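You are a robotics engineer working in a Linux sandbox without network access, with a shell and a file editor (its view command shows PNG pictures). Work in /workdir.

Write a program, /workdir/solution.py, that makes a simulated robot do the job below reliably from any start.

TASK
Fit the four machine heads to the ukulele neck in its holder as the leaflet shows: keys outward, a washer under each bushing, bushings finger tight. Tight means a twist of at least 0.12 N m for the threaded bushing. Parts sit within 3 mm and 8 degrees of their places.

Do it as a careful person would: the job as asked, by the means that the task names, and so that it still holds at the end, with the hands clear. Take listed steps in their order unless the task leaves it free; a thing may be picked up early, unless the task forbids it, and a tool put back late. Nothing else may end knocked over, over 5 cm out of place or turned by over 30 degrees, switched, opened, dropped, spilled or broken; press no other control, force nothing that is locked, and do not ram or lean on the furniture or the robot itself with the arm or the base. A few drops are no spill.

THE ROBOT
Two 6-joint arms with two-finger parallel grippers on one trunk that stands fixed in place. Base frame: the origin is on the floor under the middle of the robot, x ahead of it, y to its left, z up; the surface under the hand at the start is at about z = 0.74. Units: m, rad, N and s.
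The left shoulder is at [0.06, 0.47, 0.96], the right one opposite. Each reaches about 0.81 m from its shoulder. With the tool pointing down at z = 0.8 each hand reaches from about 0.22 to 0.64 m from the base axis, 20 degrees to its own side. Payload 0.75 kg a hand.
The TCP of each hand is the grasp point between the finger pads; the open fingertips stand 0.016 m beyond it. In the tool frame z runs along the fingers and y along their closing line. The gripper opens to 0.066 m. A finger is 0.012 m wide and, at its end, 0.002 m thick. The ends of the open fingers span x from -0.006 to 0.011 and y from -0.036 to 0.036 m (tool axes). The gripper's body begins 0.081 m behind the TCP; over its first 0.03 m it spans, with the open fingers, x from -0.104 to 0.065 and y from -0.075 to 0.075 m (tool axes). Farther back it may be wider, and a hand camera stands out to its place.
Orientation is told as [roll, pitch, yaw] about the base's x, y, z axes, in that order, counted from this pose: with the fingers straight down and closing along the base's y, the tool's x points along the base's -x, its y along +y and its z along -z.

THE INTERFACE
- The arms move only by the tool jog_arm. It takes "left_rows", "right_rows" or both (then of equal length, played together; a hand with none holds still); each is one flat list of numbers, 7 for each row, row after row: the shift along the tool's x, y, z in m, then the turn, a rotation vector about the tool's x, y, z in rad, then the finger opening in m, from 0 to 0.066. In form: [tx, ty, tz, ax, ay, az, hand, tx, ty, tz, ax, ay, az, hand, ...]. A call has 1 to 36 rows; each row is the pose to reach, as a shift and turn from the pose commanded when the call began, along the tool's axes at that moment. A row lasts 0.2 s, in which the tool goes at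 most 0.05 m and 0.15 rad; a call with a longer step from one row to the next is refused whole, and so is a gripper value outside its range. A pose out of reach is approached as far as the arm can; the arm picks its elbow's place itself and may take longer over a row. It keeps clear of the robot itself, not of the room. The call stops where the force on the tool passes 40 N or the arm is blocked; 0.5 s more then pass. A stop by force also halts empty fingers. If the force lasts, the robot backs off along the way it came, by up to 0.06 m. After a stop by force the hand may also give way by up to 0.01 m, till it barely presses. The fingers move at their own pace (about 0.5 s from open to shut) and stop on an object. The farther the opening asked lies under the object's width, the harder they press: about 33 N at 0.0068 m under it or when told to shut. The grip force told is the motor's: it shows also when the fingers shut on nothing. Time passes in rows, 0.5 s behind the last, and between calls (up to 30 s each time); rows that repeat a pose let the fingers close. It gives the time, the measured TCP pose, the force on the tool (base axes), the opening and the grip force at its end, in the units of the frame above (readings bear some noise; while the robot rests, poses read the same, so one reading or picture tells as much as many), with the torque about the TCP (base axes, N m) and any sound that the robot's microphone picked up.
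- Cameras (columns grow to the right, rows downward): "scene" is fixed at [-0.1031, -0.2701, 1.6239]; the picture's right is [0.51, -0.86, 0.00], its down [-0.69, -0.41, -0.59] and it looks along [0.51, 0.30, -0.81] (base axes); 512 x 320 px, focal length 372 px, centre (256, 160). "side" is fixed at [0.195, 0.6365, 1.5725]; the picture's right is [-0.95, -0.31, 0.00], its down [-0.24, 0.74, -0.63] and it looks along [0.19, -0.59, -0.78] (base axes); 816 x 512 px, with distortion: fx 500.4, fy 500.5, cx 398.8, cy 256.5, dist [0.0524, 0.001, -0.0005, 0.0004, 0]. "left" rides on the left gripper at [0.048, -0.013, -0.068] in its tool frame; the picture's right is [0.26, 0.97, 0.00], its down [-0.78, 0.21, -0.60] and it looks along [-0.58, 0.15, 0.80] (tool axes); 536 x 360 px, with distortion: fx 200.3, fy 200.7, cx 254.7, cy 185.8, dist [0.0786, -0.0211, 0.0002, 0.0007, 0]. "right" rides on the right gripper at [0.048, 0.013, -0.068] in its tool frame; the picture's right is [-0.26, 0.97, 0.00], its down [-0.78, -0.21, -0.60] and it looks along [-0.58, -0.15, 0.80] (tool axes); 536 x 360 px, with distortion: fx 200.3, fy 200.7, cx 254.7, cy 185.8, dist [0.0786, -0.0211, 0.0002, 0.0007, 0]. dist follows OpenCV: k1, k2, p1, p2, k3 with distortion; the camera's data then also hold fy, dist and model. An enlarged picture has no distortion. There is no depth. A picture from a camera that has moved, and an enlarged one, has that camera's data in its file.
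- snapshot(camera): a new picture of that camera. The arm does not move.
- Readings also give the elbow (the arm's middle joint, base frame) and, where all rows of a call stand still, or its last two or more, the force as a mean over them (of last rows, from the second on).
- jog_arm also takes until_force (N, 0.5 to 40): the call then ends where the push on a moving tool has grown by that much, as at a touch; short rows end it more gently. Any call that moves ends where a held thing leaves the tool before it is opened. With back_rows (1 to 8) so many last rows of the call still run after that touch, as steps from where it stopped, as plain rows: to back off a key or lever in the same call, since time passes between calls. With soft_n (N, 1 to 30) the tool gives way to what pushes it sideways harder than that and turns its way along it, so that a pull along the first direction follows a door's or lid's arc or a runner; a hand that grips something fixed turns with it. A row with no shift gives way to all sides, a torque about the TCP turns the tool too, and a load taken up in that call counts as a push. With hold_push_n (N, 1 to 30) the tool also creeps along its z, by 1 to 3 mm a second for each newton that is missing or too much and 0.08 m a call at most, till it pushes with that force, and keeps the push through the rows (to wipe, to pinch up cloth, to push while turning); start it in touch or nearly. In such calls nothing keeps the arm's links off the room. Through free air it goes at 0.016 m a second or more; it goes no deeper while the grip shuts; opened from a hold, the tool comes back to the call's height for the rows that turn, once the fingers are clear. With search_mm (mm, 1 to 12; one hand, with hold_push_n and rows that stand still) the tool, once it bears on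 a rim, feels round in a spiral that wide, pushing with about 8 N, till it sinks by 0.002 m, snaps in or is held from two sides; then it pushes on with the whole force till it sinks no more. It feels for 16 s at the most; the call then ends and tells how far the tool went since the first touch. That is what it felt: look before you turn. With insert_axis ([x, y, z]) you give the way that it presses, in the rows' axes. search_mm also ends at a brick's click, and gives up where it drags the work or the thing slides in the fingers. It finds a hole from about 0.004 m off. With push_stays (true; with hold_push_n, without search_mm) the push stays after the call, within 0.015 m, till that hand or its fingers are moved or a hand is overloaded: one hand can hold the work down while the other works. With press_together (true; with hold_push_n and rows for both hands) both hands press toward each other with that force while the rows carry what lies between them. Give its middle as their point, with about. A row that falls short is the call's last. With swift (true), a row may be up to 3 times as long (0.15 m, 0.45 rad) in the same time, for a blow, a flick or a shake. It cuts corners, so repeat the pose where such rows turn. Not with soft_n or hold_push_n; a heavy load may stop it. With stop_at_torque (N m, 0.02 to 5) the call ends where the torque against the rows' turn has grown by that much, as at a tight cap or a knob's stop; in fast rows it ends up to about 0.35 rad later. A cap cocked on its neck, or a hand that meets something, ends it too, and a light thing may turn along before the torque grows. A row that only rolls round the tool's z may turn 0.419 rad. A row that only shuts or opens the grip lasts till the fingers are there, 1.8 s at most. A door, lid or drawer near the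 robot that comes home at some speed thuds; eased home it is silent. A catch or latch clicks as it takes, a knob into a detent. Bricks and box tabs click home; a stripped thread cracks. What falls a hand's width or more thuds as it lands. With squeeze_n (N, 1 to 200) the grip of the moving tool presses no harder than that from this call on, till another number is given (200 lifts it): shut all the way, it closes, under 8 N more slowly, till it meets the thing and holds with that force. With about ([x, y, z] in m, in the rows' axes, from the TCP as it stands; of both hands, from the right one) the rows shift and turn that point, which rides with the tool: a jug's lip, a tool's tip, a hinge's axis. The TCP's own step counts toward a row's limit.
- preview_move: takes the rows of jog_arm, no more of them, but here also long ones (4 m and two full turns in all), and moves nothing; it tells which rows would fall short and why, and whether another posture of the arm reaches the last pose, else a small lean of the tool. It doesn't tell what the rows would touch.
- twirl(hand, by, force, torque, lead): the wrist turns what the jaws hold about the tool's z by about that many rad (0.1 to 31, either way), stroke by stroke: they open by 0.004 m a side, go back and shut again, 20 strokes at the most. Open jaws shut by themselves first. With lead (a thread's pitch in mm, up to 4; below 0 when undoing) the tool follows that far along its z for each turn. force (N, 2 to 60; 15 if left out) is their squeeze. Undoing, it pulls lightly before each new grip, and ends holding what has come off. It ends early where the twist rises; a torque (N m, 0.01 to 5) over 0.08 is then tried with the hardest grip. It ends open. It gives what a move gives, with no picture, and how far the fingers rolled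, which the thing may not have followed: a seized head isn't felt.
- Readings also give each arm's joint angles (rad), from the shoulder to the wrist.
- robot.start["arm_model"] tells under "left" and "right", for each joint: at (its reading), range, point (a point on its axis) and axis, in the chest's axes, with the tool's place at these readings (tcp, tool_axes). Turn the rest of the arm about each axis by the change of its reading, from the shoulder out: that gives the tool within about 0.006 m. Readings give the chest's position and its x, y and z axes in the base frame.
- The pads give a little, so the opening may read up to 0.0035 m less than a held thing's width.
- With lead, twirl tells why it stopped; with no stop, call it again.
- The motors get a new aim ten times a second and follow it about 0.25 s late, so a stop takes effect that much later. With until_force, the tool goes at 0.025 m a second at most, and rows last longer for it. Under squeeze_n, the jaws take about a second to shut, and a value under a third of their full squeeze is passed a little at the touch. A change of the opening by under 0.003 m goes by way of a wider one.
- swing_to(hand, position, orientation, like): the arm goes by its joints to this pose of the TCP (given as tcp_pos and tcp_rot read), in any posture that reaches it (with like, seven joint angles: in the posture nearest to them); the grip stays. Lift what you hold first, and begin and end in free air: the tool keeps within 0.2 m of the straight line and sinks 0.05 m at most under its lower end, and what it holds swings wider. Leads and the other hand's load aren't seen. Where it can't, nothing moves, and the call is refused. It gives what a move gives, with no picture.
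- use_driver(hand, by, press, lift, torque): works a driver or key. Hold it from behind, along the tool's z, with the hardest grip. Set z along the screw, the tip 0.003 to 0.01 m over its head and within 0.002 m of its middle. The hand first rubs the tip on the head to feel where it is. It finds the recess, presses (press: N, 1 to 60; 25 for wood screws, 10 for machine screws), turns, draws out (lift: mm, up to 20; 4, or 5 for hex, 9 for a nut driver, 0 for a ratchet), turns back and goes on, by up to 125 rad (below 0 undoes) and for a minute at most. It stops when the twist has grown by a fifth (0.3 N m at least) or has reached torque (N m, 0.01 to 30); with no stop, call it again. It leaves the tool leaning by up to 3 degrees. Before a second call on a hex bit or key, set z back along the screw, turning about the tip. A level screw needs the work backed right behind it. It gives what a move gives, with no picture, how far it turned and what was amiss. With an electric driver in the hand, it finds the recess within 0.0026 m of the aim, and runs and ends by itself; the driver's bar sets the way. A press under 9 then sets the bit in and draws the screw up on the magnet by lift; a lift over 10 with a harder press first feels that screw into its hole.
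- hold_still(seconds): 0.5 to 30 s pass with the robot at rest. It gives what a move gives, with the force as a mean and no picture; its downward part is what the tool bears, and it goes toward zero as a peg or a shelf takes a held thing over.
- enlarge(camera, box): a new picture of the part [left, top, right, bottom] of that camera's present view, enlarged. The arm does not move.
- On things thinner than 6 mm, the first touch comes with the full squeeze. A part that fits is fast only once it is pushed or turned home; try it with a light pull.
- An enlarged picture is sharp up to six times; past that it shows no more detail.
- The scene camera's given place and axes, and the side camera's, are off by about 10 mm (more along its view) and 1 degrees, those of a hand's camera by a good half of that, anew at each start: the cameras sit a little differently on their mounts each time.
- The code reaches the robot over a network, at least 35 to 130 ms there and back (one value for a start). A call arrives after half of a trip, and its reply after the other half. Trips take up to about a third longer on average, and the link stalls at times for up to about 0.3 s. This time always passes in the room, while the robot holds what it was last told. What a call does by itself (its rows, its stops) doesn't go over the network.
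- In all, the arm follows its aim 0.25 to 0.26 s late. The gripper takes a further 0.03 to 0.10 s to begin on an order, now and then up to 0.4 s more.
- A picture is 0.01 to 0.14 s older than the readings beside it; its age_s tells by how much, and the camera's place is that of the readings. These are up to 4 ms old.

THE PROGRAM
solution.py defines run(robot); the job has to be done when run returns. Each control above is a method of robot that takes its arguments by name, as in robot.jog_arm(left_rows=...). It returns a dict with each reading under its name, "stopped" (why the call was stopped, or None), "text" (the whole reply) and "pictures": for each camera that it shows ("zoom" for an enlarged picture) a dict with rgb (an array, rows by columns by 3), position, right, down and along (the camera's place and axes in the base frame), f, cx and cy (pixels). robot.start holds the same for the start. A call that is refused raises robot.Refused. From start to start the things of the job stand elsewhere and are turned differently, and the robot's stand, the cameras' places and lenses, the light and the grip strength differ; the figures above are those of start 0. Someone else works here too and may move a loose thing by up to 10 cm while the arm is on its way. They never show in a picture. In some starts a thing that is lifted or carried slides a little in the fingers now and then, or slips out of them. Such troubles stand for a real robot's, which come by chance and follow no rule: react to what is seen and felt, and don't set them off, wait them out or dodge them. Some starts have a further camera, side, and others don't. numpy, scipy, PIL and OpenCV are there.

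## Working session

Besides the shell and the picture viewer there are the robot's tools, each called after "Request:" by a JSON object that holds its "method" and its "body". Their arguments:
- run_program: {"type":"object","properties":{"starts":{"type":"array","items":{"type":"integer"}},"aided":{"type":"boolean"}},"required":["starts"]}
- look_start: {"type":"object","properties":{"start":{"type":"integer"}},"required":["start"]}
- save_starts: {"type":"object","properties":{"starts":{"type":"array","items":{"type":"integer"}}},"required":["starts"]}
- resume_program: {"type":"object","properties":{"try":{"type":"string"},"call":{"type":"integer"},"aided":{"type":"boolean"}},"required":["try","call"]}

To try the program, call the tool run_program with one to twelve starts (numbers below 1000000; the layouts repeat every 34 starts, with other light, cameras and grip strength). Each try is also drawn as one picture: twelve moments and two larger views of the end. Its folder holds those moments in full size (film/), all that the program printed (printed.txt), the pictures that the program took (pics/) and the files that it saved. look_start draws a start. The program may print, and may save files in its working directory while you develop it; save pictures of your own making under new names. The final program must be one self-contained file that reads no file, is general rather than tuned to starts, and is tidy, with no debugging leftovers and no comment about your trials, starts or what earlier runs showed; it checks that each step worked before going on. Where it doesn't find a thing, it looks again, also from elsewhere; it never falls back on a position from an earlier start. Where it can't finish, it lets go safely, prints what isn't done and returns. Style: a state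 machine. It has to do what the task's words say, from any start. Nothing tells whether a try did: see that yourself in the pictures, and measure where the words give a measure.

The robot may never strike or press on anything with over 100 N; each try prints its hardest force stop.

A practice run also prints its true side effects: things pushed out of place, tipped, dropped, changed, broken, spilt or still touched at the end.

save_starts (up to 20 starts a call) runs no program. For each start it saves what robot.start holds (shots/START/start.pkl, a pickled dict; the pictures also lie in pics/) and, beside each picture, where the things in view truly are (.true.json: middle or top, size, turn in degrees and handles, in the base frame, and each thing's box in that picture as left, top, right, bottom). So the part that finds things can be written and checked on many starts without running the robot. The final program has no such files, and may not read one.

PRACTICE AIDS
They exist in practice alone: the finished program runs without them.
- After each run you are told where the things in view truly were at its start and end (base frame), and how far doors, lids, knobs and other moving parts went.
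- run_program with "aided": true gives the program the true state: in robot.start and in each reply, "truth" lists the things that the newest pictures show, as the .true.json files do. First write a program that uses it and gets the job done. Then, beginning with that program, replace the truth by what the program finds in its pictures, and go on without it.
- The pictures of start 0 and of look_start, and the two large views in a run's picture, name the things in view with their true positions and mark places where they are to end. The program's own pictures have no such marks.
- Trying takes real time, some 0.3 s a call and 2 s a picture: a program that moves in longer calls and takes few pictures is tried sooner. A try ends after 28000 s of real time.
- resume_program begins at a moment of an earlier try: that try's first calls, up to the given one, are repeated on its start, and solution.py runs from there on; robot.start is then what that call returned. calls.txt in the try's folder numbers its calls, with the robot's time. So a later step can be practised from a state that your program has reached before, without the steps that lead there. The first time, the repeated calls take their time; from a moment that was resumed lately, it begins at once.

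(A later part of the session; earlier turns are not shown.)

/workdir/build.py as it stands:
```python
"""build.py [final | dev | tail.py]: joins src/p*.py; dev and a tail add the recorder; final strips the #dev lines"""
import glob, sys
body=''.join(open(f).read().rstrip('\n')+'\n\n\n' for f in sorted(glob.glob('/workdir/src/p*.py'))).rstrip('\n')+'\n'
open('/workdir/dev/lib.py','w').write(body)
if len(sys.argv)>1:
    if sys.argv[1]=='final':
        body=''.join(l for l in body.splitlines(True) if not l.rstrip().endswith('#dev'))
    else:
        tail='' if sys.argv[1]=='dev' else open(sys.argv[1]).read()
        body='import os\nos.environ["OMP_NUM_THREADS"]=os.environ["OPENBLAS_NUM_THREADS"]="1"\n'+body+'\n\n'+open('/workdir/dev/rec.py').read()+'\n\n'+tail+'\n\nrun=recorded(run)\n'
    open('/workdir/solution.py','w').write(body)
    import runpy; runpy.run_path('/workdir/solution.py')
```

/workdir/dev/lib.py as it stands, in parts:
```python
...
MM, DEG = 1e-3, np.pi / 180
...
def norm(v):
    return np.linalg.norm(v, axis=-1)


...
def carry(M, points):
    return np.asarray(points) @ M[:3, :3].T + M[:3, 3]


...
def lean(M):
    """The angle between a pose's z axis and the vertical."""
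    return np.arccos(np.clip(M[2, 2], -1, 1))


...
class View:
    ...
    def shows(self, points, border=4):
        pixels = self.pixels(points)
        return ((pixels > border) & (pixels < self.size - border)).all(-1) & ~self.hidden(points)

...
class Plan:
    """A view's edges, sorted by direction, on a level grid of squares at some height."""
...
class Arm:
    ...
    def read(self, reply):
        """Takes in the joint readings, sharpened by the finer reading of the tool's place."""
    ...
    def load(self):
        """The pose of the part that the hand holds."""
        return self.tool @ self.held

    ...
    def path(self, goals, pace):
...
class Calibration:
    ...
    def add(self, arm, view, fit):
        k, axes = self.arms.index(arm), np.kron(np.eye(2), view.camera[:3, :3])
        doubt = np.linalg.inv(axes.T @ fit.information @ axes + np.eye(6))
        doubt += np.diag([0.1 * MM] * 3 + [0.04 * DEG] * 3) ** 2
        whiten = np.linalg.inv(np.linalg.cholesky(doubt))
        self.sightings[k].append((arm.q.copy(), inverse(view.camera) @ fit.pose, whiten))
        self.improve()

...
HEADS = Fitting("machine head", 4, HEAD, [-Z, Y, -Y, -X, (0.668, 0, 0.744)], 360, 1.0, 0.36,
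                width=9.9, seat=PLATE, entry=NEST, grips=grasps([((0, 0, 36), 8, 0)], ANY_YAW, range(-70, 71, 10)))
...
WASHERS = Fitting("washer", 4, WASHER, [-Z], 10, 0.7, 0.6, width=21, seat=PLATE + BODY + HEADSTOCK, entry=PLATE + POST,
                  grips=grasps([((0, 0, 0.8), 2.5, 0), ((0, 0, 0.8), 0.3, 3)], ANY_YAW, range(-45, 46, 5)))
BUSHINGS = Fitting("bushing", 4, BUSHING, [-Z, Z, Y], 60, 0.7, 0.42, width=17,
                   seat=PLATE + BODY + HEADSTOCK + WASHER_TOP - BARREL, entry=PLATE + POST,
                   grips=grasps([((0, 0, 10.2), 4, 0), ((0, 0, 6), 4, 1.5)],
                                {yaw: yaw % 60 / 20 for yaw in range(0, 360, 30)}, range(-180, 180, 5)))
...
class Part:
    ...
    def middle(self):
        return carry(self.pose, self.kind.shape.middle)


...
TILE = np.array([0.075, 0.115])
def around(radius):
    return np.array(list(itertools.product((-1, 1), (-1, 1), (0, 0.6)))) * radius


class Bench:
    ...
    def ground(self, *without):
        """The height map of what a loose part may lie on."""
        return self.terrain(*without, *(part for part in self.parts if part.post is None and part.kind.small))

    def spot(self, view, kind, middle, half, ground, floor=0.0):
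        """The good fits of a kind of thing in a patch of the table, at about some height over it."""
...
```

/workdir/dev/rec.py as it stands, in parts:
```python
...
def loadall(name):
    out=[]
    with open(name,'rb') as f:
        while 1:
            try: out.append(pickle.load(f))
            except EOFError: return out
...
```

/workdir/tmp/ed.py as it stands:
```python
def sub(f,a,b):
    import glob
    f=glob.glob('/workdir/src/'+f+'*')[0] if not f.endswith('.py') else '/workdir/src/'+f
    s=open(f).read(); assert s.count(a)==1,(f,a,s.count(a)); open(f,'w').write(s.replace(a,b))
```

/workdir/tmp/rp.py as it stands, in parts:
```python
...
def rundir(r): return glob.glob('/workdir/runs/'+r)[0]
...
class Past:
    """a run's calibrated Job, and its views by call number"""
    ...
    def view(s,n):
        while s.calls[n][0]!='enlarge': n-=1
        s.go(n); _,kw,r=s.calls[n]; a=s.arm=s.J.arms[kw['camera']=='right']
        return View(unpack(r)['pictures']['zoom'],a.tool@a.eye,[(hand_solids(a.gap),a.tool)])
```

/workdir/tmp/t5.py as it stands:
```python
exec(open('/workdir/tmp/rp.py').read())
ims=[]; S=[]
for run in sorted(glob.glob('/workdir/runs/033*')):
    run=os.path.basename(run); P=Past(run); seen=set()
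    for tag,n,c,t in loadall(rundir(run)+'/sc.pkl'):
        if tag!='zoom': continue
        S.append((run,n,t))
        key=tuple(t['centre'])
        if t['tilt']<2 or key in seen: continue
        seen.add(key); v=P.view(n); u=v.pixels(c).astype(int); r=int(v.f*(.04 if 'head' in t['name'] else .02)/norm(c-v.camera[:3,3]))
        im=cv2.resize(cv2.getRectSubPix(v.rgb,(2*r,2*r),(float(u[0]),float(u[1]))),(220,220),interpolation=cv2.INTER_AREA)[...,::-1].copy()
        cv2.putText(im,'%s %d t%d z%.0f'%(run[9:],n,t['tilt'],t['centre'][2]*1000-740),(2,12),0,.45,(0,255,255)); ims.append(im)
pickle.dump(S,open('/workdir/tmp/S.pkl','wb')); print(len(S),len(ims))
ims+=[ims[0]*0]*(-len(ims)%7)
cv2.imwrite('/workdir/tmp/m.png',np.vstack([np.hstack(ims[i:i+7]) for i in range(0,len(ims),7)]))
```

```bash
cd /workdir && sed -n 271,520p src/p8_job.py
```

```text
    def screw_down(self, part):
        """Turns a bushing, stroke by stroke, until it stands still on its seat and forces the fingers apart."""
        arm, middle, tilt = self.room_to_turn(part)
        point, yaw, heights, forced = part.pose[:3, 3], middle, [], False

        def swing_round(to, opening, **options):
            nonlocal yaw
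            yaws = np.linspace(yaw, to, int(abs(to - yaw) / (6.1 * DEG)) + 2)[1:]
            joints = arm.path([spanner(point, y, tilt) for y in yaws], 0.04)
            joints = [arm.command - arm.lead] * 2 * (opening != arm.opening) + joints + joints[-1:]
            arm.drive(joints, [opening] * len(joints), **options)
            yaw = to

        self.use(arm)
        arm.grip(LOOSE)
        self.travel(arm, shifted(spanner(point, yaw, tilt), Z * 0.03))
        while True:
            seen = self.sight_fitted(arm, part, part.post)
            if not seen:
                raise Setback("the bushing isn't seen on its post")
            point, height = seen[0][:3, 3], seen[1][2]
            part.pose = level(self.seat(BUSHINGS, part.post)[:3, 3] + Z * height, heading(seen[0][:, 0]))
            if forced and height < 1.3 * MM:
                break
            if len(heights) > 2 and heights[-3] - height < 0.8 * MM:
                raise Setback("the bushing doesn't go down")
            start = middle + 35 * DEG - (middle + 35 * DEG - heading(part.pose[:, 0])) % (60 * DEG)
            if not heights:
                arm.move(spanner(point, yaw, tilt), pace=0.008)
            heights, forced = heights + [height], False
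            for _ in range(7):
                swing_round(start, LOOSE)
                arm.hover(carry(spanner(point, yaw, tilt), PAD), PAD, 1.2 * MM, 0.9 * MM, 6)
                for end in (middle, middle - 30 * DEG):
                    if end < yaw:
                        swing_round(end, 0.0, learn=0, squeeze_n=SQUEEZE)
                        log('  stroke', 'gap %.1f' % (arm.gap * 1000), 'torque', _rec.last[arm.side + '_torque'][2], (carry(arm.tool, PAD) - carry(spanner(point, yaw, tilt), PAD)) * 1000, _rec.last.get('sound', '')) #dev
                        forced = arm.gap > FORCED
                    if forced:
                        break
                if forced:
                    break
                part.pose = turned(part.pose, turn(Z * (yaw - start)), part.pose[:3, 3])
                point, start = point - Z * (start - yaw) / (2 * np.pi) * MM, middle + 30 * DEG
            swing_round(middle, LOOSE)
        part.tight = True
        arm.lift(0.03)


# ---------------------------------------------------------------------------------------------
# The job, as a state machine
# ---------------------------------------------------------------------------------------------

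State = enum.Enum("State", "CALIBRATE SURVEY CHOOSE PICK PLACE TIGHTEN INSPECT RECOVER GIVE_UP FINISH")
# So many setbacks and regrasps may follow one another without a part getting fitted.
PATIENCE = 12
PATIENCE = 4  #dev


class Job(Hands):
    """Each state is a method that returns the next state."""

    def __init__(self, robot):
        super().__init__(robot)
        self.calibrated, self.move, self.inspected = False, None, HEADS
        self.tries, self.setbacks, self.best = 0, 0, 0

    def open_posts(self, kind):
        return [post for post in range(kind.count) if not self.fitted(kind, post)]

    def slack_bushings(self):
        return [part for part in self.parts if part.kind is BUSHINGS and part.post is not None and not part.tight]

    def stage(self):
        """The kind of part whose turn it is."""
        return next((kind for kind in FITTINGS if self.open_posts(kind)), None)

    def next_move(self, kind):
        """The best move toward the open post that is hardest to get at."""
        planner, options = Planner(self.arms, kind, self.setbacks), []
        starts = {part: planner.start(part, self.terrain(part)) for part in self.in_hand() or self.loose(kind)}
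        for post in self.open_posts(kind):
            yaws = np.arange(0, 360 if kind in (WASHERS, BUSHINGS) else 1, 10) * DEG
            goals = [self.seat(kind, post) @ level((0, 0, 0), yaw) for yaw in yaws]
            terrain = self.terrain(*self.loose(NECKS)) if kind is NECKS else self.terrain(self.fitted(HEADS, post))
            raised = shifted(np.array(goals), Z * 6 * MM * (kind in (WASHERS, BUSHINGS)))
            options.append((2 * planner.efforts(raised, terrain), goals, post))
        stops = between = None
        for final, goals, post in sorted(options, key=lambda option: -option[0][..., :-1].min()):
            move = planner.best(starts, goals, post, final)
            if move.cost > final.min() + 7:
                if stops is None:
                    steepest = max(lean(planner.holding.load if planner.holding else part.pose) for part in starts)
                    stops = self.stops(kind, steepest + 50 * DEG)
                    between = planner.efforts(stops, self.terrain()) if stops else None
                if stops:
                    move = min(move, planner.detour(starts, stops, between, final), key=lambda move: move.cost)
            if np.isfinite(move.cost):
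                return move
        return None

    def do_calibrate(self):
        self.calibrate()
        self.calibrated = True
        return State.SURVEY

    def do_survey(self):
        self.survey()
        return State.CHOOSE

    def do_choose(self):
        kind = self.stage()
        if self.slack_bushings():
            return State.TIGHTEN
        if kind is not self.inspected and kind is not WASHERS:
            return State.INSPECT
        if kind is None:
            return State.FINISH
        if not self.loose(kind):
            raise Setback(f"no {kind.name} was found")
        self.move = self.next_move(kind)
        if self.move is None:
            for arm in self.arms:
                if arm.part:
                    self.put_back(arm)
            raise Setback(f"no {kind.name} can be taken to its place")
        m = self.move; log('PLAN', kind.name, m.arm.side, 'post', m.post, 'cost %.1f' % m.cost, 'held' if m.arm.part else 'from %s lean %.0f tilt %.0f' % (m.part.middle * 1000, lean(m.part.pose) / DEG, np.arccos(-(m.part.pose @ m.grip)[2, 2]) / DEG), 'to', m.goal[:3, 3] * 1000, 'lean %.0f' % (lean(m.goal) / DEG))  #dev
        return State.PLACE if self.in_hand() else State.PICK

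    def do_pick(self):
        self.pick_up(self.move.arm, self.move.part, self.move.grip)
        return State.CHOOSE

    def do_place(self):
        _, part, arm, _, goal, post = self.move
        if post is None:
            self.tries += 1
            self.put_down(arm, goal)
        elif part.kind is NECKS:
            self.fit_neck(arm, goal)
        else:
            self.fit_part(arm, goal, post)
        return State.CHOOSE

    def do_tighten(self):
        self.screw_down(self.slack_bushings()[0])
        return State.CHOOSE

    def do_inspect(self):
        """Looks at what is uppermost at each post, and whether a lost part has landed there."""
        doubts = []
        for post in range(4):
            for kind in (BUSHINGS, WASHERS) if self.fitted(NECKS) else (HEADS,):
                part = self.fitted(kind, post)
                if part or kind is self.stage() and self.missing([kind]):
                    doubts.append((part or Part(kind, self.seat(kind, post)), post))
                if part:
                    break
        arm = self.arms[0]
        self.use(arm)
        arm.grip(WIDE)
        point = self.holder[:3, 3] + Z * 0.04
        tools = self.vantages(arm, point, (0.17,), (18,), range(-90, 91, 15), range(5, 41, 5))
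        for tool in varied(arm, tools, 3):
            self.travel(arm, tool, blind=True)
            for part, post in doubts[:]:
                known = part in self.parts
                if self.judge(arm, part, post) and (part.post is not None or not known):
                    doubts.remove((part, post))
                    self.parts += [part] * (not known)
            if not any(part in self.parts for part, _ in doubts):
                break
        self.parts = [part for part in self.parts if (part, part.post) not in doubts]
        self.inspected = self.stage()
        return State.SURVEY if self.inspected and self.missing([self.inspected]) else State.CHOOSE

    def do_recover(self):
        """Takes the hands out of the work, and finds out what they hold."""
        for arm in self.arms:
            if arm not in self.out:
                continue
            if not arm.part and arm.opening < 0.02:
                arm.grip(min(arm.gap + 0.012, WIDE))
            if not arm.part or arm.gap > 1 * MM:
                arm.lift(np.clip(0.86 - arm.tool[2, 3], 0.005, 0.045), 0.008)
            if arm.part:
                try:
                    self.check_hold(arm)
                except Setback:
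                    self.put_back(arm)
        if not self.calibrated:
            return State.CALIBRATE
        if self.in_hand():
            return State.CHOOSE
        if self.missing([BOARDS]):
            return State.SURVEY
        return State.INSPECT if self.missing([self.stage() or BUSHINGS]) or self.slack_bushings() else State.CHOOSE

    def do_give_up(self):
        for arm in self.arms:
            if arm.part:
                self.put_back(arm)
        return State.FINISH

    def do_finish(self):
        for arm in self.arms:
            if not arm.part and arm.opening < 0.02:
                arm.grip(LOOSE)
            self.park(arm)

    def run(self):
        state = State.CALIBRATE
        for _ in range(1000):
            log('STATE', state.name, 'time', _rec.time, 'cpu %.0f' % time.process_time())  #dev
            try:
                state = getattr(self, "do_" + state.name.lower())()
            except Setback as setback:
                print(f"{state.name.capitalize()}: {setback}.")
                log('SETBACK', setback)  #dev
                self.tries, self.setbacks = self.tries + 1, self.setbacks + 1
                state = {State.GIVE_UP: State.FINISH, State.FINISH: None}.get(state, State.RECOVER)
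            done = sum((part.post is not None) + part.tight for part in self.parts)
            if done > self.best:
                self.best, self.tries = done, 0
            if state is None:
                break
            if self.tries > PATIENCE and state is not State.FINISH:
                state = State.GIVE_UP
        left = [f"{kind.name}: {len(self.open_posts(kind))} not fitted" for kind in FITTINGS if self.open_posts(kind)]
        left += [f"bushing: {len(self.slack_bushings())} not tight"] * bool(self.slack_bushings())
        print("Not done - " + "; ".join(left) + "." if left else "Done: all parts are fitted and the bushings are tight.")


def run(robot):
    Job(robot).run()
```

```bash
cd /workdir && python3 build.py dev && cat tmp/rp.py && cat dev/e13.py && ls runs | tail -20 && sed -i "s#    run=os.path.basename(run); P=Past(run); seen=set()#    if not os.path.exists(run+'/sc.pkl') and not glob.glob(run+'/*/sc.pkl'): continue\n    run=os.path.basename(run); P=Past(run); seen=set()#" tmp/t5.py && time python3 tmp/t5.py
```

```text
"""exec this after setting RUN; gives replay(end) -> Job"""
import os,sys
os.environ["OMP_NUM_THREADS"]=os.environ["OPENBLAS_NUM_THREADS"]="1"
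exec(compile(open('/workdir/dev/lib.py').read(),'/workdir/dev/lib.py','exec')); exec(open('/workdir/dev/rec.py').read())
import glob
def rundir(r): return glob.glob('/workdir/runs/'+r)[0]
os.makedirs('/workdir/tmp/rp',exist_ok=True); os.chdir('/workdir/tmp/rp')
class Past:
    """a run's calibrated Job, and its views by call number"""
    def __init__(s,run):
        global _log
        s.R=Replay(rundir(run)); s.J=Job(s.R); s.calls=[None]+[c for c in s.R.L[1:] if c[2] is not None]
        f=rundir(run)+'/cal.pkl'
        if os.path.exists(f):
            models,s.J.holder,s.J.leaflet=pickle.load(open(f,'rb'))
            for a,m in zip(s.J.arms,models): a.model=Model(a.chain,a.mount,m)
        else:
            keep=_log; _log=open('/dev/null','w'); old=Calibration.model; last={}
            def model(self,k,values): last['c']=self; return old(self,k,values)
            Calibration.model=model; s.J.calibrate(); Calibration.model=old; _log=keep; c=last['c']
            pickle.dump(([c.values[o] for o in c.own],s.J.holder,s.J.leaflet),open(f,'wb'))
    def go(s,n):
        for a in s.J.arms:
            for k in range(n,0,-1):
                if a.side+'_tcp_rot' in s.calls[k][2]: a.read(s.calls[k][2]); break
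        s.R.n=n
    def view(s,n):
        while s.calls[n][0]!='enlarge': n-=1
        s.go(n); _,kw,r=s.calls[n]; a=s.arm=s.J.arms[kw['camera']=='right']
        return View(unpack(r)['pictures']['zoom'],a.tool@a.eye,[(hand_solids(a.gap),a.tool)])
def run(robot):
    J=Job(robot); J.calibrate(); J.survey(); rng=np.random.default_rng(int(J.holder[0,3]*1e6))
    def truth(): return [t for t in _rec.last.get('truth',[]) if t['name'] in('machine head','threaded bushing')]
    spots=[]
    for part in J.loose(HEADS)+J.loose(BUSHINGS):
        try:
            if abs(part.middle[1]+.2)>.14 or part.middle[0]<.38: continue
            e=Planner(J.arms,part.kind,0).start(part,J.terrain(part))[1]
            if np.isinf(e.min()): continue
            arm=J.arms[1]; J.pick_up(arm,part,part.kind.grasps[e.argmin()])
            p=arm.tool[:3,3]+Z*rng.uniform(.02,.05); y=heading(arm.wrist(arm.tool))+rng.uniform(-1,1)
            t=np.arccos(-arm.tool[2,2])
            arm.move(arm.within_reach(pose(p,attitude(y,(50 if t<.35 else 0)*DEG))),pace=.02)
            J.let_go(arm); arm.lift(.04); spots.append(part.middle.copy()); J.parts.remove(part)
        except Setback as s: log('SETBACK',s); J.arms[1].part=None; J.arms[1].grip(WIDE); J.arms[1].lift(.06)
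    for slant in (12,28,3):
        for x,y in ((.43,-.2),(.58,-.2)):
            point=np.array([x,y,.74]); arm=J.watch(point,slant*DEG)
            if not arm: continue
            v=arm.look(point + at(oblong(*TILE / MM + 15), 10)); T=truth(); keep('sc',('tile',_rec.n,point,T))
            for t in T:
                c=np.array(t['centre'])
                if c[2]>.7 and v.shows(c+around(.015)).all():
                    arm.look(c+around(.035)); keep('sc',('zoom',_rec.n,c,t))
    keep('sc',('parts',0,None,[(p.kind.name,p.pose) for p in J.parts]))
030_start36
030_start4
030_start43
030_start53
031_start0
031_start11
031_start16
031_start2
031_start3
031_start6
032_start0
032_start11
032_start6
033_start1
033_start13
033_start14
033_start15
033_start18
033_start5
033_start8
89 20
real	0m37.712s
user	0m36.428s
sys	0m0.821s
```

View /workdir/tmp/m.png

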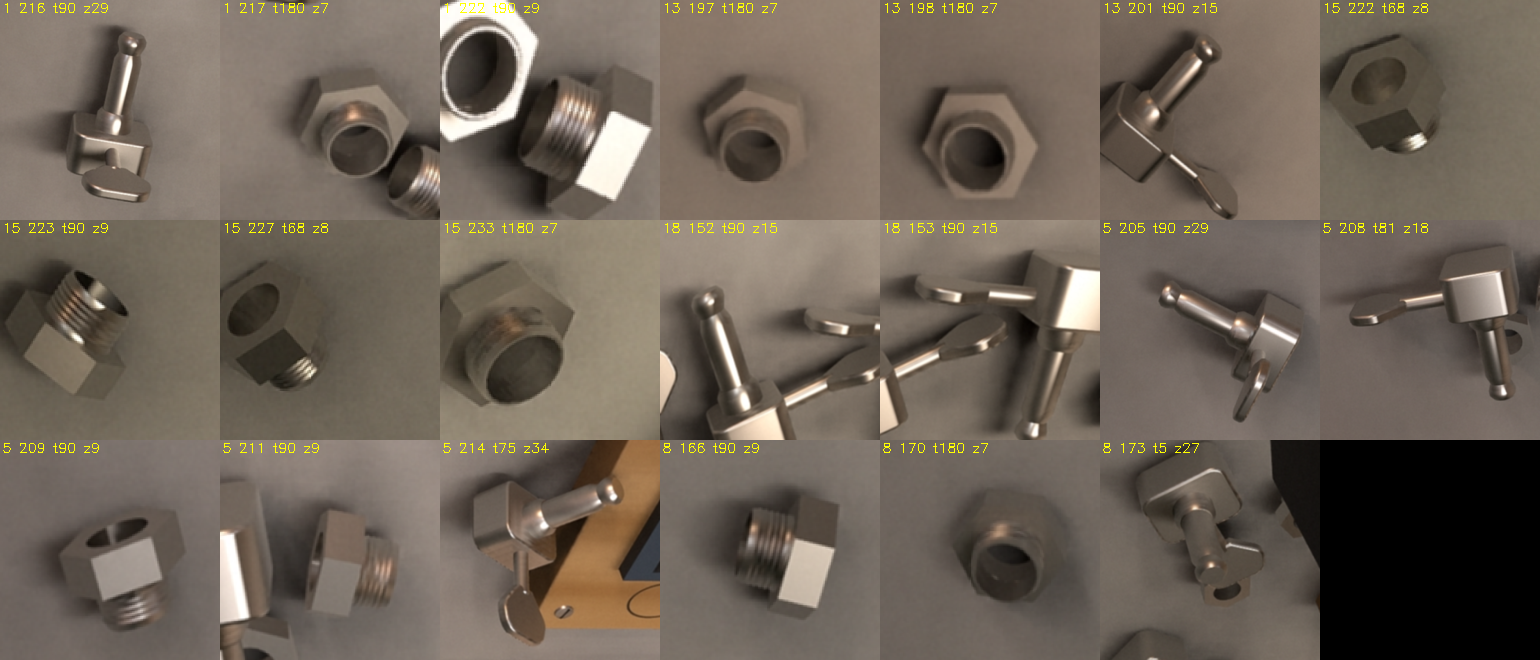

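```bash
cd /workdir && python3 -c "
import pickle
S=pickle.load(open('tmp/S.pkl','rb'))
seen=set()
for r,n,t in S:
    k=(r,tuple(t['centre']))
    if k in seen: continue
    seen.add(k)
    print(r,n,{a:b for a,b in t.items() if a not in ('box',)})
" | cut -c1-260
```

```text
033_start1 216 {'name': 'machine head', 'centre': [0.458, -0.166, 0.769], 'size': [0.03, 0.058, 0.05], 'yaw': -94.0, 'tilt': 90, 'foot_top_z': [0.74, 0.798]}
033_start1 217 {'name': 'threaded bushing', 'centre': [0.523, -0.138, 0.747], 'size': [0.017, 0.02, 0.014], 'yaw': -44.0, 'tilt': 180, 'foot_top_z': [0.74, 0.753]}
033_start1 220 {'name': 'machine head', 'centre': [0.582, -0.153, 0.765], 'size': [0.03, 0.058, 0.05], 'yaw': -85.0, 'tilt': 0, 'foot_top_z': [0.74, 0.79]}
033_start1 222 {'name': 'threaded bushing', 'centre': [0.533, -0.121, 0.749], 'size': [0.017, 0.02, 0.014], 'yaw': -23.0, 'tilt': 90, 'foot_top_z': [0.736, 0.761]}
033_start13 197 {'name': 'threaded bushing', 'centre': [0.493, -0.199, 0.747], 'size': [0.017, 0.02, 0.014], 'yaw': -73.0, 'tilt': 180, 'foot_top_z': [0.74, 0.753]}
033_start13 198 {'name': 'threaded bushing', 'centre': [0.432, -0.217, 0.747], 'size': [0.017, 0.02, 0.014], 'yaw': -112.0, 'tilt': 180, 'foot_top_z': [0.74, 0.753]}
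033_start13 201 {'name': 'machine head', 'centre': [0.597, -0.198, 0.755], 'size': [0.03, 0.058, 0.05], 'yaw': 98.0, 'tilt': 90, 'foot_top_z': [0.74, 0.77]}
033_start15 222 {'name': 'threaded bushing', 'centre': [0.508, -0.229, 0.748], 'size': [0.017, 0.02, 0.014], 'yaw': -153.0, 'tilt': 68, 'foot_top_z': [0.737, 0.758]}
033_start15 223 {'name': 'threaded bushing', 'centre': [0.434, -0.227, 0.749], 'size': [0.017, 0.02, 0.014], 'yaw': -121.0, 'tilt': 90, 'foot_top_z': [0.736, 0.761]}
033_start15 226 {'name': 'machine head', 'centre': [0.603, -0.141, 0.765], 'size': [0.03, 0.058, 0.05], 'yaw': 126.0, 'tilt': 0, 'foot_top_z': [0.74, 0.79]}
033_start15 227 {'name': 'threaded bushing', 'centre': [0.59, -0.236, 0.748], 'size': [0.017, 0.02, 0.014], 'yaw': 131.0, 'tilt': 68, 'foot_top_z': [0.733, 0.762]}
033_start15 231 {'name': 'machine head', 'centre': [0.55, -0.071, 0.765], 'size': [0.03, 0.058, 0.05], 'yaw': -47.0, 'tilt': 0, 'foot_top_z': [0.74, 0.79]}
033_start15 233 {'name': 'threaded bushing', 'centre': [0.419, -0.051, 0.747], 'size': [0.017, 0.02, 0.014], 'yaw': 97.0, 'tilt': 180, 'foot_top_z': [0.74, 0.753]}
033_start18 151 {'name': 'machine head', 'centre': [0.564, -0.18, 0.765], 'size': [0.03, 0.058, 0.05], 'yaw': 104.0, 'tilt': 0, 'foot_top_z': [0.74, 0.79]}
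033_start18 152 {'name': 'machine head', 'centre': [0.537, -0.14, 0.755], 'size': [0.03, 0.058, 0.05], 'yaw': 166.0, 'tilt': 90, 'foot_top_z': [0.74, 0.77]}
033_start18 153 {'name': 'machine head', 'centre': [0.547, -0.106, 0.755], 'size': [0.03, 0.058, 0.05], 'yaw': -42.0, 'tilt': 90, 'foot_top_z': [0.74, 0.77]}
033_start18 159 {'name': 'threaded bushing', 'centre': [0.566, -0.059, 0.747], 'size': [0.017, 0.02, 0.014], 'yaw': 118.0, 'tilt': 0, 'foot_top_z': [0.74, 0.753]}
033_start18 160 {'name': 'threaded bushing', 'centre': [0.461, -0.06, 0.747], 'size': [0.017, 0.02, 0.014], 'yaw': 144.0, 'tilt': 0, 'foot_top_z': [0.74, 0.753]}
033_start5 205 {'name': 'machine head', 'centre': [0.492, -0.238, 0.769], 'size': [0.03, 0.058, 0.05], 'yaw': -24.0, 'tilt': 90, 'foot_top_z': [0.74, 0.798]}
033_start5 208 {'name': 'machine head', 'centre': [0.632, -0.235, 0.758], 'size': [0.03, 0.058, 0.05], 'yaw': -171.0, 'tilt': 81, 'foot_top_z': [0.74, 0.777]}
033_start5 209 {'name': 'threaded bushing', 'centre': [0.567, -0.18, 0.749], 'size': [0.017, 0.02, 0.014], 'yaw': -74.0, 'tilt': 90, 'foot_top_z': [0.736, 0.761]}
033_start5 210 {'name': 'threaded bushing', 'centre': [0.637, -0.212, 0.747], 'size': [0.017, 0.02, 0.014], 'yaw': -79.0, 'tilt': 0, 'foot_top_z': [0.74, 0.754]}
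033_start5 211 {'name': 'threaded bushing', 'centre': [0.62, -0.193, 0.749], 'size': [0.017, 0.02, 0.014], 'yaw': -99.0, 'tilt': 90, 'foot_top_z': [0.74, 0.757]}
033_start5 214 {'name': 'machine head', 'centre': [0.569, -0.071, 0.774], 'size': [0.03, 0.058, 0.05], 'yaw': -126.0, 'tilt': 75, 'foot_top_z': [0.74, 0.808]}
033_start8 165 {'name': 'machine head', 'centre': [0.512, -0.195, 0.765], 'size': [0.03, 0.058, 0.05], 'yaw': 93.0, 'tilt': 0, 'foot_top_z': [0.74, 0.79]}
033_start8 166 {'name': 'threaded bushing', 'centre': [0.438, -0.163, 0.749], 'size': [0.017, 0.02, 0.014], 'yaw': 83.0, 'tilt': 90, 'foot_top_z': [0.74, 0.757]}
033_start8 170 {'name': 'threaded bushing', 'centre': [0.622, -0.23, 0.747], 'size': [0.017, 0.02, 0.014], 'yaw': -72.0, 'tilt': 180, 'foot_top_z': [0.74, 0.754]}
033_start8 173 {'name': 'machine head', 'centre': [0.534, -0.071, 0.767], 'size': [0.03, 0.058, 0.05], 'yaw': -49.0, 'tilt': 5, 'foot_top_z': [0.74, 0.795]}
033_start8 175 {'name': 'threaded bushing', 'centre': [0.567, -0.052, 0.747], 'size': [0.017, 0.02, 0.014], 'yaw': -11.0, 'tilt': 0, 'foot_top_z': [0.74, 0.754]}
```

```bash
cd /workdir && cat tmp/ed.py && cat > tmp/e.py <<'EOF'
exec(open('/workdir/tmp/ed.py').read())
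sub('p6','[-Z, Z, Y], 60','[-Z, Z, Y, (0, 0.931, -0.366)], 60')
EOF
python3 tmp/e.py && python3 build.py dev && cat > tmp/t6.py <<'EOF'
exec(open('/workdir/tmp/rp.py').read())
S=pickle.load(open('/workdir/tmp/S.pkl','rb')); last=None
rng=np.random.default_rng(0)
for run,n,t in S:
    if run!=last: P=Past(run); last=run; J=P.J; g=J.ground()
    v=P.view(n); c=np.array(t['centre'])+np.r_[rng.normal(0,.003,2),0]
    t0=time.process_time()
    out=[]
    for kind in (HEADS,BUSHINGS,WASHERS):
        keep_=kind.least; kind.least=.2
        fits=J.spot(v,kind,c,(39 if kind is HEADS else 19)*kind.grain,g); kind.least=keep_
        fits.sort(key=lambda f:-f.evidence)
        out.append(' '.join('%s%.2f/%.0f/l%d/d%d'%(kind.name[0],f.merit,f.evidence*1000,lean(f.pose)/DEG,norm((carry(f.pose,kind.shape.middle)-t['centre'])[:2])*1000) for f in fits[:2]))
    print(run[9:],n,t['name'][:1],'t%d'%t['tilt'],'z%d'%(t['centre'][2]*1000-740),'f%d'%v.f,'|',' | '.join(out),'%.1fs'%(time.process_time()-t0))
EOF
python3 tmp/t6.py
```

```text
def sub(f,a,b):
    import glob
    f=glob.glob('/workdir/src/'+f+'*')[0] if not f.endswith('.py') else '/workdir/src/'+f
    s=open(f).read(); assert s.count(a)==1,(f,a,s.count(a)); open(f,'w').write(s.replace(a,b))
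1 216 m t90 z29 f1138 | m0.53/105/l90/d5 m0.52/104/l90/d5 | b0.30/9/l68/d10 |  0.7s
1 217 t t180 z7 f1200 | m0.73/113/l0/d62 | b0.67/91/l179/d6 b0.44/31/l0/d3 | w0.21/-7/l0/d13 0.7s
1 220 m t0 z25 f1047 | m0.76/203/l0/d6 m0.76/203/l0/d6 | b0.25/1/l89/d11 |  0.5s
1 221 t t180 z7 f854 |  | b0.71/106/l179/d6 b0.70/83/l89/d25 | w0.41/25/l0/d8 0.5s
1 222 t t90 z9 f832 |  | b0.71/104/l179/d13 b0.69/81/l89/d5 | w0.43/30/l0/d11 0.4s
1 225 m t90 z29 f1214 | m0.63/148/l90/d7 m0.18/-27/l90/d5 |  |  0.5s
1 226 t t180 z7 f1202 | m0.63/107/l89/d63 |  |  0.6s
1 227 t t90 z9 f1201 | m0.61/124/l0/d59 m0.30/15/l90/d57 | b0.56/62/l89/d7 b0.43/37/l179/d11 |  0.5s
1 230 m t0 z25 f1102 | m0.76/194/l0/d6 m0.37/44/l0/d5 | b0.25/-0/l90/d11 b0.22/-5/l68/d16 |  0.4s
1 231 t t180 z7 f784 |  | b0.76/114/l179/d7 b0.69/89/l89/d26 | w0.32/12/l0/d8 0.4s
1 232 t t90 z9 f827 | m0.74/98/l0/d59 | b0.68/87/l89/d6 b0.38/28/l179/d10 | w0.36/18/l0/d9 0.5s
1 235 m t90 z29 f1070 | m0.48/89/l90/d5 m0.39/49/l89/d4 |  |  0.4s
1 238 m t0 z25 f1029 | m0.74/196/l0/d6 m0.28/13/l0/d5 |  |  0.4s
1 239 t t180 z7 f897 |  | b0.73/109/l179/d6 b0.60/56/l0/d5 | w0.46/35/l0/d8 0.5s
1 240 t t90 z9 f816 |  | b0.71/104/l179/d13 b0.72/87/l89/d5 | w0.43/30/l0/d11 0.5s
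13 197 t t180 z7 f1198 |  | b0.58/72/l179/d6 b0.32/12/l0/d3 | w0.26/1/l0/d7 0.4s
13 198 t t180 z7 f1035 |  | b0.65/85/l179/d6 b0.47/32/l0/d4 | w0.41/26/l0/d8 0.4s
13 201 m t90 z15 f1200 | m0.49/96/l90/d8 m0.35/39/l90/d39 |  |  0.4s
13 204 t t180 z7 f1210 |  | b0.52/54/l179/d6 b0.26/1/l0/d3 |  0.4s
13 205 t t180 z7 f1088 |  | b0.62/79/l179/d6 b0.39/24/l0/d2 | w0.30/7/l0/d8 0.4s
13 208 m t90 z15 f1214 | m0.48/95/l90/d8 m0.23/-7/l89/d39 |  |  0.3s
13 211 t t180 z7 f1200 |  | b0.49/54/l179/d6 b0.30/8/l0/d6 | w0.34/14/l0/d10 0.3s
13 212 t t180 z7 f1017 |  | b0.59/77/l179/d6 b0.45/32/l0/d6 | w0.54/46/l0/d7 0.4s
13 215 m t90 z15 f1181 | m0.46/84/l90/d8 m0.32/25/l89/d39 |  |  0.4s
15 222 t t68 z8 f1205 |  | b0.79/90/l68/d5 b0.24/-2/l90/d8 | w0.19/-10/l0/d7 0.4s
15 223 t t90 z9 f1034 |  | b0.29/7/l68/d10 |  0.3s
15 226 m t0 z25 f1138 | m0.74/195/l0/d10 m0.72/189/l0/d10 | b0.26/2/l68/d5 |  0.5s
15 227 t t68 z8 f1150 |  | b0.72/80/l68/d8 |  0.4s
15 228 t t68 z8 f1045 |  | b0.70/79/l68/d6 |  0.3s
15 231 m t0 z25 f1200 | m0.66/141/l0/d8 m0.27/5/l138/d50 |  |  0.4s
15 232 t t68 z8 f1197 |  | b0.70/74/l68/d8 b0.24/-2/l89/d8 |  0.4s
15 233 t t180 z7 f1142 |  | b0.61/72/l179/d6 b0.38/21/l0/d10 |  0.4s
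15 234 t t68 z8 f1208 |  | b0.83/86/l68/d6 b0.24/-2/l0/d8 | w0.31/10/l0/d8 0.4s
15 235 t t90 z9 f1097 |  | b0.68/87/l89/d5 |  0.3s
15 238 m t0 z25 f1211 | m0.74/197/l0/d9 m0.35/31/l138/d7 | b0.24/-2/l68/d4 b0.22/-5/l0/d15 | w0.20/-9/l0/d21 0.7s
15 239 t t68 z8 f1195 |  | b0.84/100/l68/d8 b0.26/1/l89/d10 | w0.28/4/l0/d11 0.4s
15 240 t t68 z8 f907 |  | b0.82/97/l68/d6 b0.39/25/l89/d10 | w0.28/5/l0/d9 0.4s
15 243 t t68 z8 f1205 |  | b0.76/87/l68/d6 | w0.25/1/l0/d6 0.3s
15 244 t t90 z9 f1007 |  | b0.64/72/l89/d5 b0.25/0/l68/d7 |  0.4s
15 247 m t0 z25 f1122 | m0.72/188/l0/d9 m0.34/27/l138/d9 | b0.28/5/l68/d6 |  0.4s
15 248 t t68 z8 f1145 |  | b0.72/81/l68/d8 b0.18/-14/l89/d11 |  0.3s
15 249 t t68 z8 f1066 |  | b0.74/85/l68/d6 b0.21/-6/l0/d7 |  0.4s
18 151 m t0 z25 f978 | m0.68/166/l0/d7 m0.54/84/l90/d49 | b0.33/15/l68/d12 b0.27/3/l90/d16 | w0.18/-11/l0/d12 0.6s
18 152 m t90 z15 f850 | m0.60/137/l90/d7 m0.39/25/l138/d51 |  |  0.5s
18 153 m t90 z15 f893 | m0.59/135/l89/d7 m0.56/122/l90/d29 |  |  0.5s
18 156 m t0 z25 f1197 | m0.58/134/l0/d8 m0.40/63/l89/d16 |  | w0.25/-0/l0/d2 0.6s
18 157 m t90 z15 f1200 | m0.49/99/l89/d8 m0.49/96/l89/d8 |  |  0.4s
18 158 m t90 z15 f1198 | m0.50/101/l89/d28 m0.53/100/l89/d8 |  |  0.5s
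18 159 t t0 z7 f1198 | m0.55/108/l89/d43 m0.29/18/l90/d58 | b0.72/79/l0/d7 b0.25/0/l179/d8 |  0.5s
18 160 t t0 z7 f1208 |  | b0.75/83/l0/d6 b0.27/4/l179/d6 |  0.4s
18 163 m t0 z25 f1013 | m0.66/163/l0/d8 m0.53/83/l90/d49 | b0.28/5/l90/d9 b0.24/-2/l68/d11 | w0.17/-12/l0/d11 0.8s
18 164 m t90 z15 f862 | m0.52/108/l90/d8 m0.52/106/l90/d8 |  |  0.5s
18 165 m t90 z15 f905 | m0.51/103/l90/d29 m0.43/69/l89/d7 | b0.34/14/l90/d25 |  0.5s
18 166 t t0 z7 f993 | m0.44/67/l89/d44 | b0.76/84/l0/d7 b0.28/6/l179/d7 | w0.19/-11/l0/d17 0.5s
18 171 m t0 z25 f969 | m0.67/161/l0/d7 m0.54/84/l90/d49 | b0.34/16/l68/d11 b0.27/3/l89/d7 |  0.6s
18 172 m t90 z15 f843 | m0.55/115/l90/d7 m0.25/-2/l89/d21 |  |  0.4s
18 173 m t90 z15 f886 | m0.56/121/l90/d29 m0.41/64/l90/d7 |  |  0.4s
5 205 m t90 z29 f1205 | m0.56/118/l89/d6 m0.26/4/l90/d20 |  |  0.4s
5 208 m t81 z18 f1201 | m0.33/31/l90/d6 m0.27/8/l89/d7 | b0.25/-1/l90/d20 |  0.5s
5 209 t t90 z9 f1008 |  | b0.78/92/l90/d5 b0.32/13/l68/d1 | w0.22/-5/l0/d5 0.4s
5 210 t t0 z7 f1208 | m0.35/38/l90/d18 m0.30/18/l90/d22 | b0.22/-5/l89/d11 |  0.4s
5 211 t t90 z9 f1199 | m0.34/30/l89/d41 m0.29/14/l89/d39 | b0.36/17/l89/d4 b0.34/16/l68/d3 |  0.4s
5 214 m t75 z34 f1198 |  |  |  0.3s
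5 215 m t90 z29 f1208 | m0.59/130/l90/d5 |  |  0.4s
5 216 t t90 z9 f1198 |  | b0.73/79/l90/d5 b0.23/-3/l68/d1 | w0.21/-7/l0/d5 0.3s
5 217 t t90 z9 f1197 | m0.45/66/l89/d41 m0.39/48/l90/d37 | b0.63/67/l90/d6 |  0.5s
5 220 m t75 z34 f951 | m0.18/-24/l89/d7 |  |  0.3s
5 221 m t81 z18 f1208 | m0.35/38/l89/d5 m0.29/16/l89/d3 | b0.26/1/l89/d19 |  0.5s
5 222 t t90 z9 f1036 |  | b0.77/90/l90/d4 b0.27/3/l0/d2 |  0.4s
5 223 t t0 z7 f1210 | m0.35/37/l89/d19 m0.29/14/l89/d20 | b0.27/3/l89/d21 |  0.5s
5 224 t t90 z9 f1199 | m0.37/40/l89/d41 m0.32/27/l90/d41 | b0.72/83/l89/d5 |  0.5s
5 227 m t90 z29 f1131 | m0.48/68/l89/d5 |  |  0.3s
5 230 m t81 z18 f1210 | m0.34/33/l89/d6 m0.31/24/l90/d8 | b0.30/10/l89/d20 |  0.4s
5 231 t t90 z9 f998 |  | b0.44/35/l90/d2 b0.30/8/l68/d1 | w0.27/4/l0/d6 0.4s
5 232 t t0 z7 f1210 | m0.34/33/l89/d18 m0.32/25/l90/d16 | b0.42/31/l89/d21 |  0.5s
5 233 t t90 z9 f1213 | m0.38/45/l89/d41 m0.27/9/l90/d40 | b0.57/57/l89/d5 b0.31/10/l68/d3 |  0.5s
8 165 m t0 z25 f1200 | m0.70/180/l0/d2 m0.32/22/l138/d8 | b0.38/22/l90/d3 b0.30/9/l68/d13 |  0.5s
8 166 t t90 z9 f1085 |  | b0.63/71/l89/d1 b0.24/-2/l0/d2 |  0.3s
8 169 m t0 z25 f894 | m0.78/173/l0/d3 m0.32/23/l0/d1 | b0.24/-2/l90/d3 |  0.5s
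8 170 t t180 z7 f1204 |  | b0.47/47/l179/d3 b0.31/10/l89/d4 | w0.27/4/l0/d3 0.5s
8 173 m t5 z27 f1200 | m0.41/54/l0/d3 m0.28/10/l90/d0 |  |  0.4s
8 174 m t0 z25 f1205 | m0.63/152/l0/d3 m0.25/0/l0/d1 |  | w0.22/-5/l0/d10 0.5s
8 175 t t0 z7 f1198 |  | b0.46/35/l0/d3 |  0.3s
8 176 t t90 z9 f1179 |  | b0.79/99/l89/d2 b0.25/0/l68/d4 | w0.22/-5/l0/d5 0.4s
8 179 m t0 z25 f757 | m0.64/149/l0/d3 m0.59/132/l0/d3 | b0.25/0/l89/d3 |  0.4s
8 180 t t180 z7 f1203 |  | b0.47/45/l179/d3 b0.33/12/l0/d5 | w0.31/10/l0/d9 0.4s
8 183 t t90 z9 f1074 |  | b0.64/71/l89/d1 |  0.3s
8 186 m t0 z25 f917 | m0.57/104/l0/d2 m0.27/6/l0/d0 |  |  0.4s
8 187 t t180 z7 f1204 |  | b0.43/39/l179/d3 b0.38/22/l0/d3 | w0.30/8/l0/d3 0.4s
```

```bash
cd /workdir && cat > tmp/t7.py <<'EOF'
exec(open('/workdir/tmp/rp.py').read())
def specks(view, middle, half, z, known):
    plane=Plan(view, middle[:2]-half, middle[:2]+half, z, 1*MM, 20)
    return plane
ims=[]
for run in sorted(glob.glob('/workdir/runs/033*')):
    if not os.path.exists(run+'/sc.pkl'): continue
    run=os.path.basename(run); P=Past(run); J=P.J; g=J.ground()
    for tag,n,c,T in loadall(rundir(run)+'/sc.pkl'):
        if tag!='tile': continue
        v=P.view(n); t0=time.process_time()
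        fits=[f for kind in (HEADS,BUSHINGS) for f in J.spot(v,kind,c,TILE+.035,g)]
        out=[]; used=set()
        for t in T:
            cc=np.array(t['centre'])
            if cc[2]<.7 or not v.shows(cc+around(.015)).all() or (abs(cc-c)[:2]>TILE+.03).any(): continue
            kind=HEADS if 'head' in t['name'] else BUSHINGS
            near=[f for f in fits if norm((carry(f.pose,f.kind.shape.middle)-cc)[:2])<(.03 if kind is HEADS else .016)]
            used|=set(map(id,near))
            m=[f for f in near if f.kind is kind]
            out.append('%s%d:%s'%(t['name'][0],t['tilt'],'%.2f'%max(f.merit for f in m) if m else 'MISS'))
        print(run[9:],n,'f%d'%v.f,' '.join(out),'| other',['%s%.2f'%(f.kind.name[0],f.merit) for f in fits if id(f) not in used],'%.1fs'%(time.process_time()-t0))
        ims.append(cv2.resize(v.rgb,(400,269),interpolation=cv2.INTER_AREA)[...,::-1])
ims=ims[::2][:16]
cv2.imwrite('/workdir/tmp/m.png',np.vstack([np.hstack(ims[i:i+4]) for i in range(0,len(ims),4)]))
EOF
python3 tmp/t7.py
```

```text
1 215 f424 m90:0.40 t180:0.50 | other ['b0.54', 'b0.58'] 4.3s
1 219 f408 m0:0.57 t180:0.59 t90:0.59 | other [] 2.7s
1 224 f394 m90:0.58 t180:0.47 t90:0.60 | other ['b0.54'] 3.8s
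1 229 f390 m0:0.56 t180:0.64 t90:0.64 | other ['b0.41'] 2.6s
1 234 f429 m90:0.42 | other ['b0.50', 'b0.54', 'b0.36'] 3.2s
1 237 f406 m0:0.62 t180:0.61 t90:0.61 | other [] 2.5s
13 196 f423 t180:0.43 t180:0.58 | other ['m0.31', 'b0.40'] 2.9s
13 200 f414 m90:0.48 | other ['m0.49', 'b0.74', 'b0.57'] 2.8s
13 203 f392 t180:0.48 t180:0.38 | other [] 2.9s
13 207 f390 m90:0.53 | other ['m0.51', 'm0.46', 'b0.59', 'b0.59', 'b0.57', 'b0.44', 'b0.36'] 3.1s
13 210 f426 t180:0.45 t180:0.52 | other ['m0.41', 'm0.36', 'm0.35', 'm0.44', 'b0.39', 'b0.47'] 2.8s
13 214 f414 m90:0.52 | other ['m0.55', 'm0.40', 'b0.74', 'b0.55', 'b0.46', 'b0.40'] 2.9s
15 221 f421 t68:0.68 t90:MISS | other ['m0.56', 'm0.73', 'm0.43', 'm0.34', 'm0.41', 'm0.40', 'm0.39', 'b0.58', 'b0.60', 'b0.50', 'b0.40', 'b0.47', 'b0.44', 'b0.37'] 3.1s
15 225 f409 m0:0.66 t68:0.73 t68:0.62 | other ['m0.67'] 2.8s
15 230 f392 t68:0.65 t90:0.71 | other ['m0.49', 'm0.64', 'm0.58', 'm0.68', 'm0.43', 'm0.57', 'm0.48', 'm0.56', 'b0.50', 'b0.62', 'b0.45', 'b0.38'] 3.7s
15 237 f389 m0:0.57 t68:0.65 t68:0.72 | other ['m0.65', 'b0.38'] 3.0s
15 242 f436 t68:0.63 t90:0.50 | other ['m0.61', 'm0.46', 'm0.43', 'm0.35', 'b0.54', 'b0.55', 'b0.44', 'b0.50', 'b0.39', 'b0.39'] 3.2s
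15 246 f406 m0:0.65 t68:0.71 t68:0.61 | other ['m0.65'] 2.8s
18 148 f415  | other ['b0.60', 'b0.39'] 3.2s
18 150 f411 m0:0.46 m90:0.55 m90:0.55 | other ['b0.57', 'b0.39'] 3.0s
18 155 f395 t0:0.67 | other ['m0.44', 'b0.50', 'b0.37'] 3.3s
18 162 f393 m0:0.49 m90:0.50 m90:0.52 t0:0.51 | other ['b0.41'] 3.2s
18 168 f429  | other ['b0.47'] 2.9s
18 170 f411 m0:0.49 m90:0.45 m90:0.49 | other ['b0.57', 'b0.45'] 2.7s
5 204 f419 m90:0.41 | other ['b0.45'] 3.3s
5 207 f403 m81:0.46 t90:0.49 t0:0.46 t90:0.39 | other ['m0.42', 'b0.48', 'b0.48'] 2.8s
5 213 f388 m90:0.52 | other ['b0.36', 'b0.38'] 3.3s
5 219 f391 m75:MISS m81:0.48 t90:0.60 t0:0.40 t90:0.44 | other ['m0.46'] 3.0s
5 226 f434 m90:0.42 | other ['b0.42', 'b0.37'] 3.0s
5 229 f405 m81:0.46 t90:0.47 t0:MISS t90:0.55 | other ['m0.38', 'b0.53'] 2.9s
8 164 f418 m0:0.48 t90:MISS | other ['m0.51', 'b0.44', 'b0.46', 'b0.40'] 3.3s
8 168 f411 m0:0.54 t180:0.57 | other ['m0.38', 'b0.44'] 2.9s
8 172 f393 m5:0.38 m0:0.52 t90:0.64 | other ['m0.43'] 3.2s
8 178 f390 m0:0.58 t180:0.64 | other ['m0.44', 'b0.44'] 3.0s
8 182 f426 t90:0.56 | other ['m0.52', 'm0.52', 'm0.40', 'm0.46', 'b0.37'] 3.0s
8 185 f411 m0:0.57 t180:0.53 | other ['m0.33', 'b0.44'] 2.9s
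```

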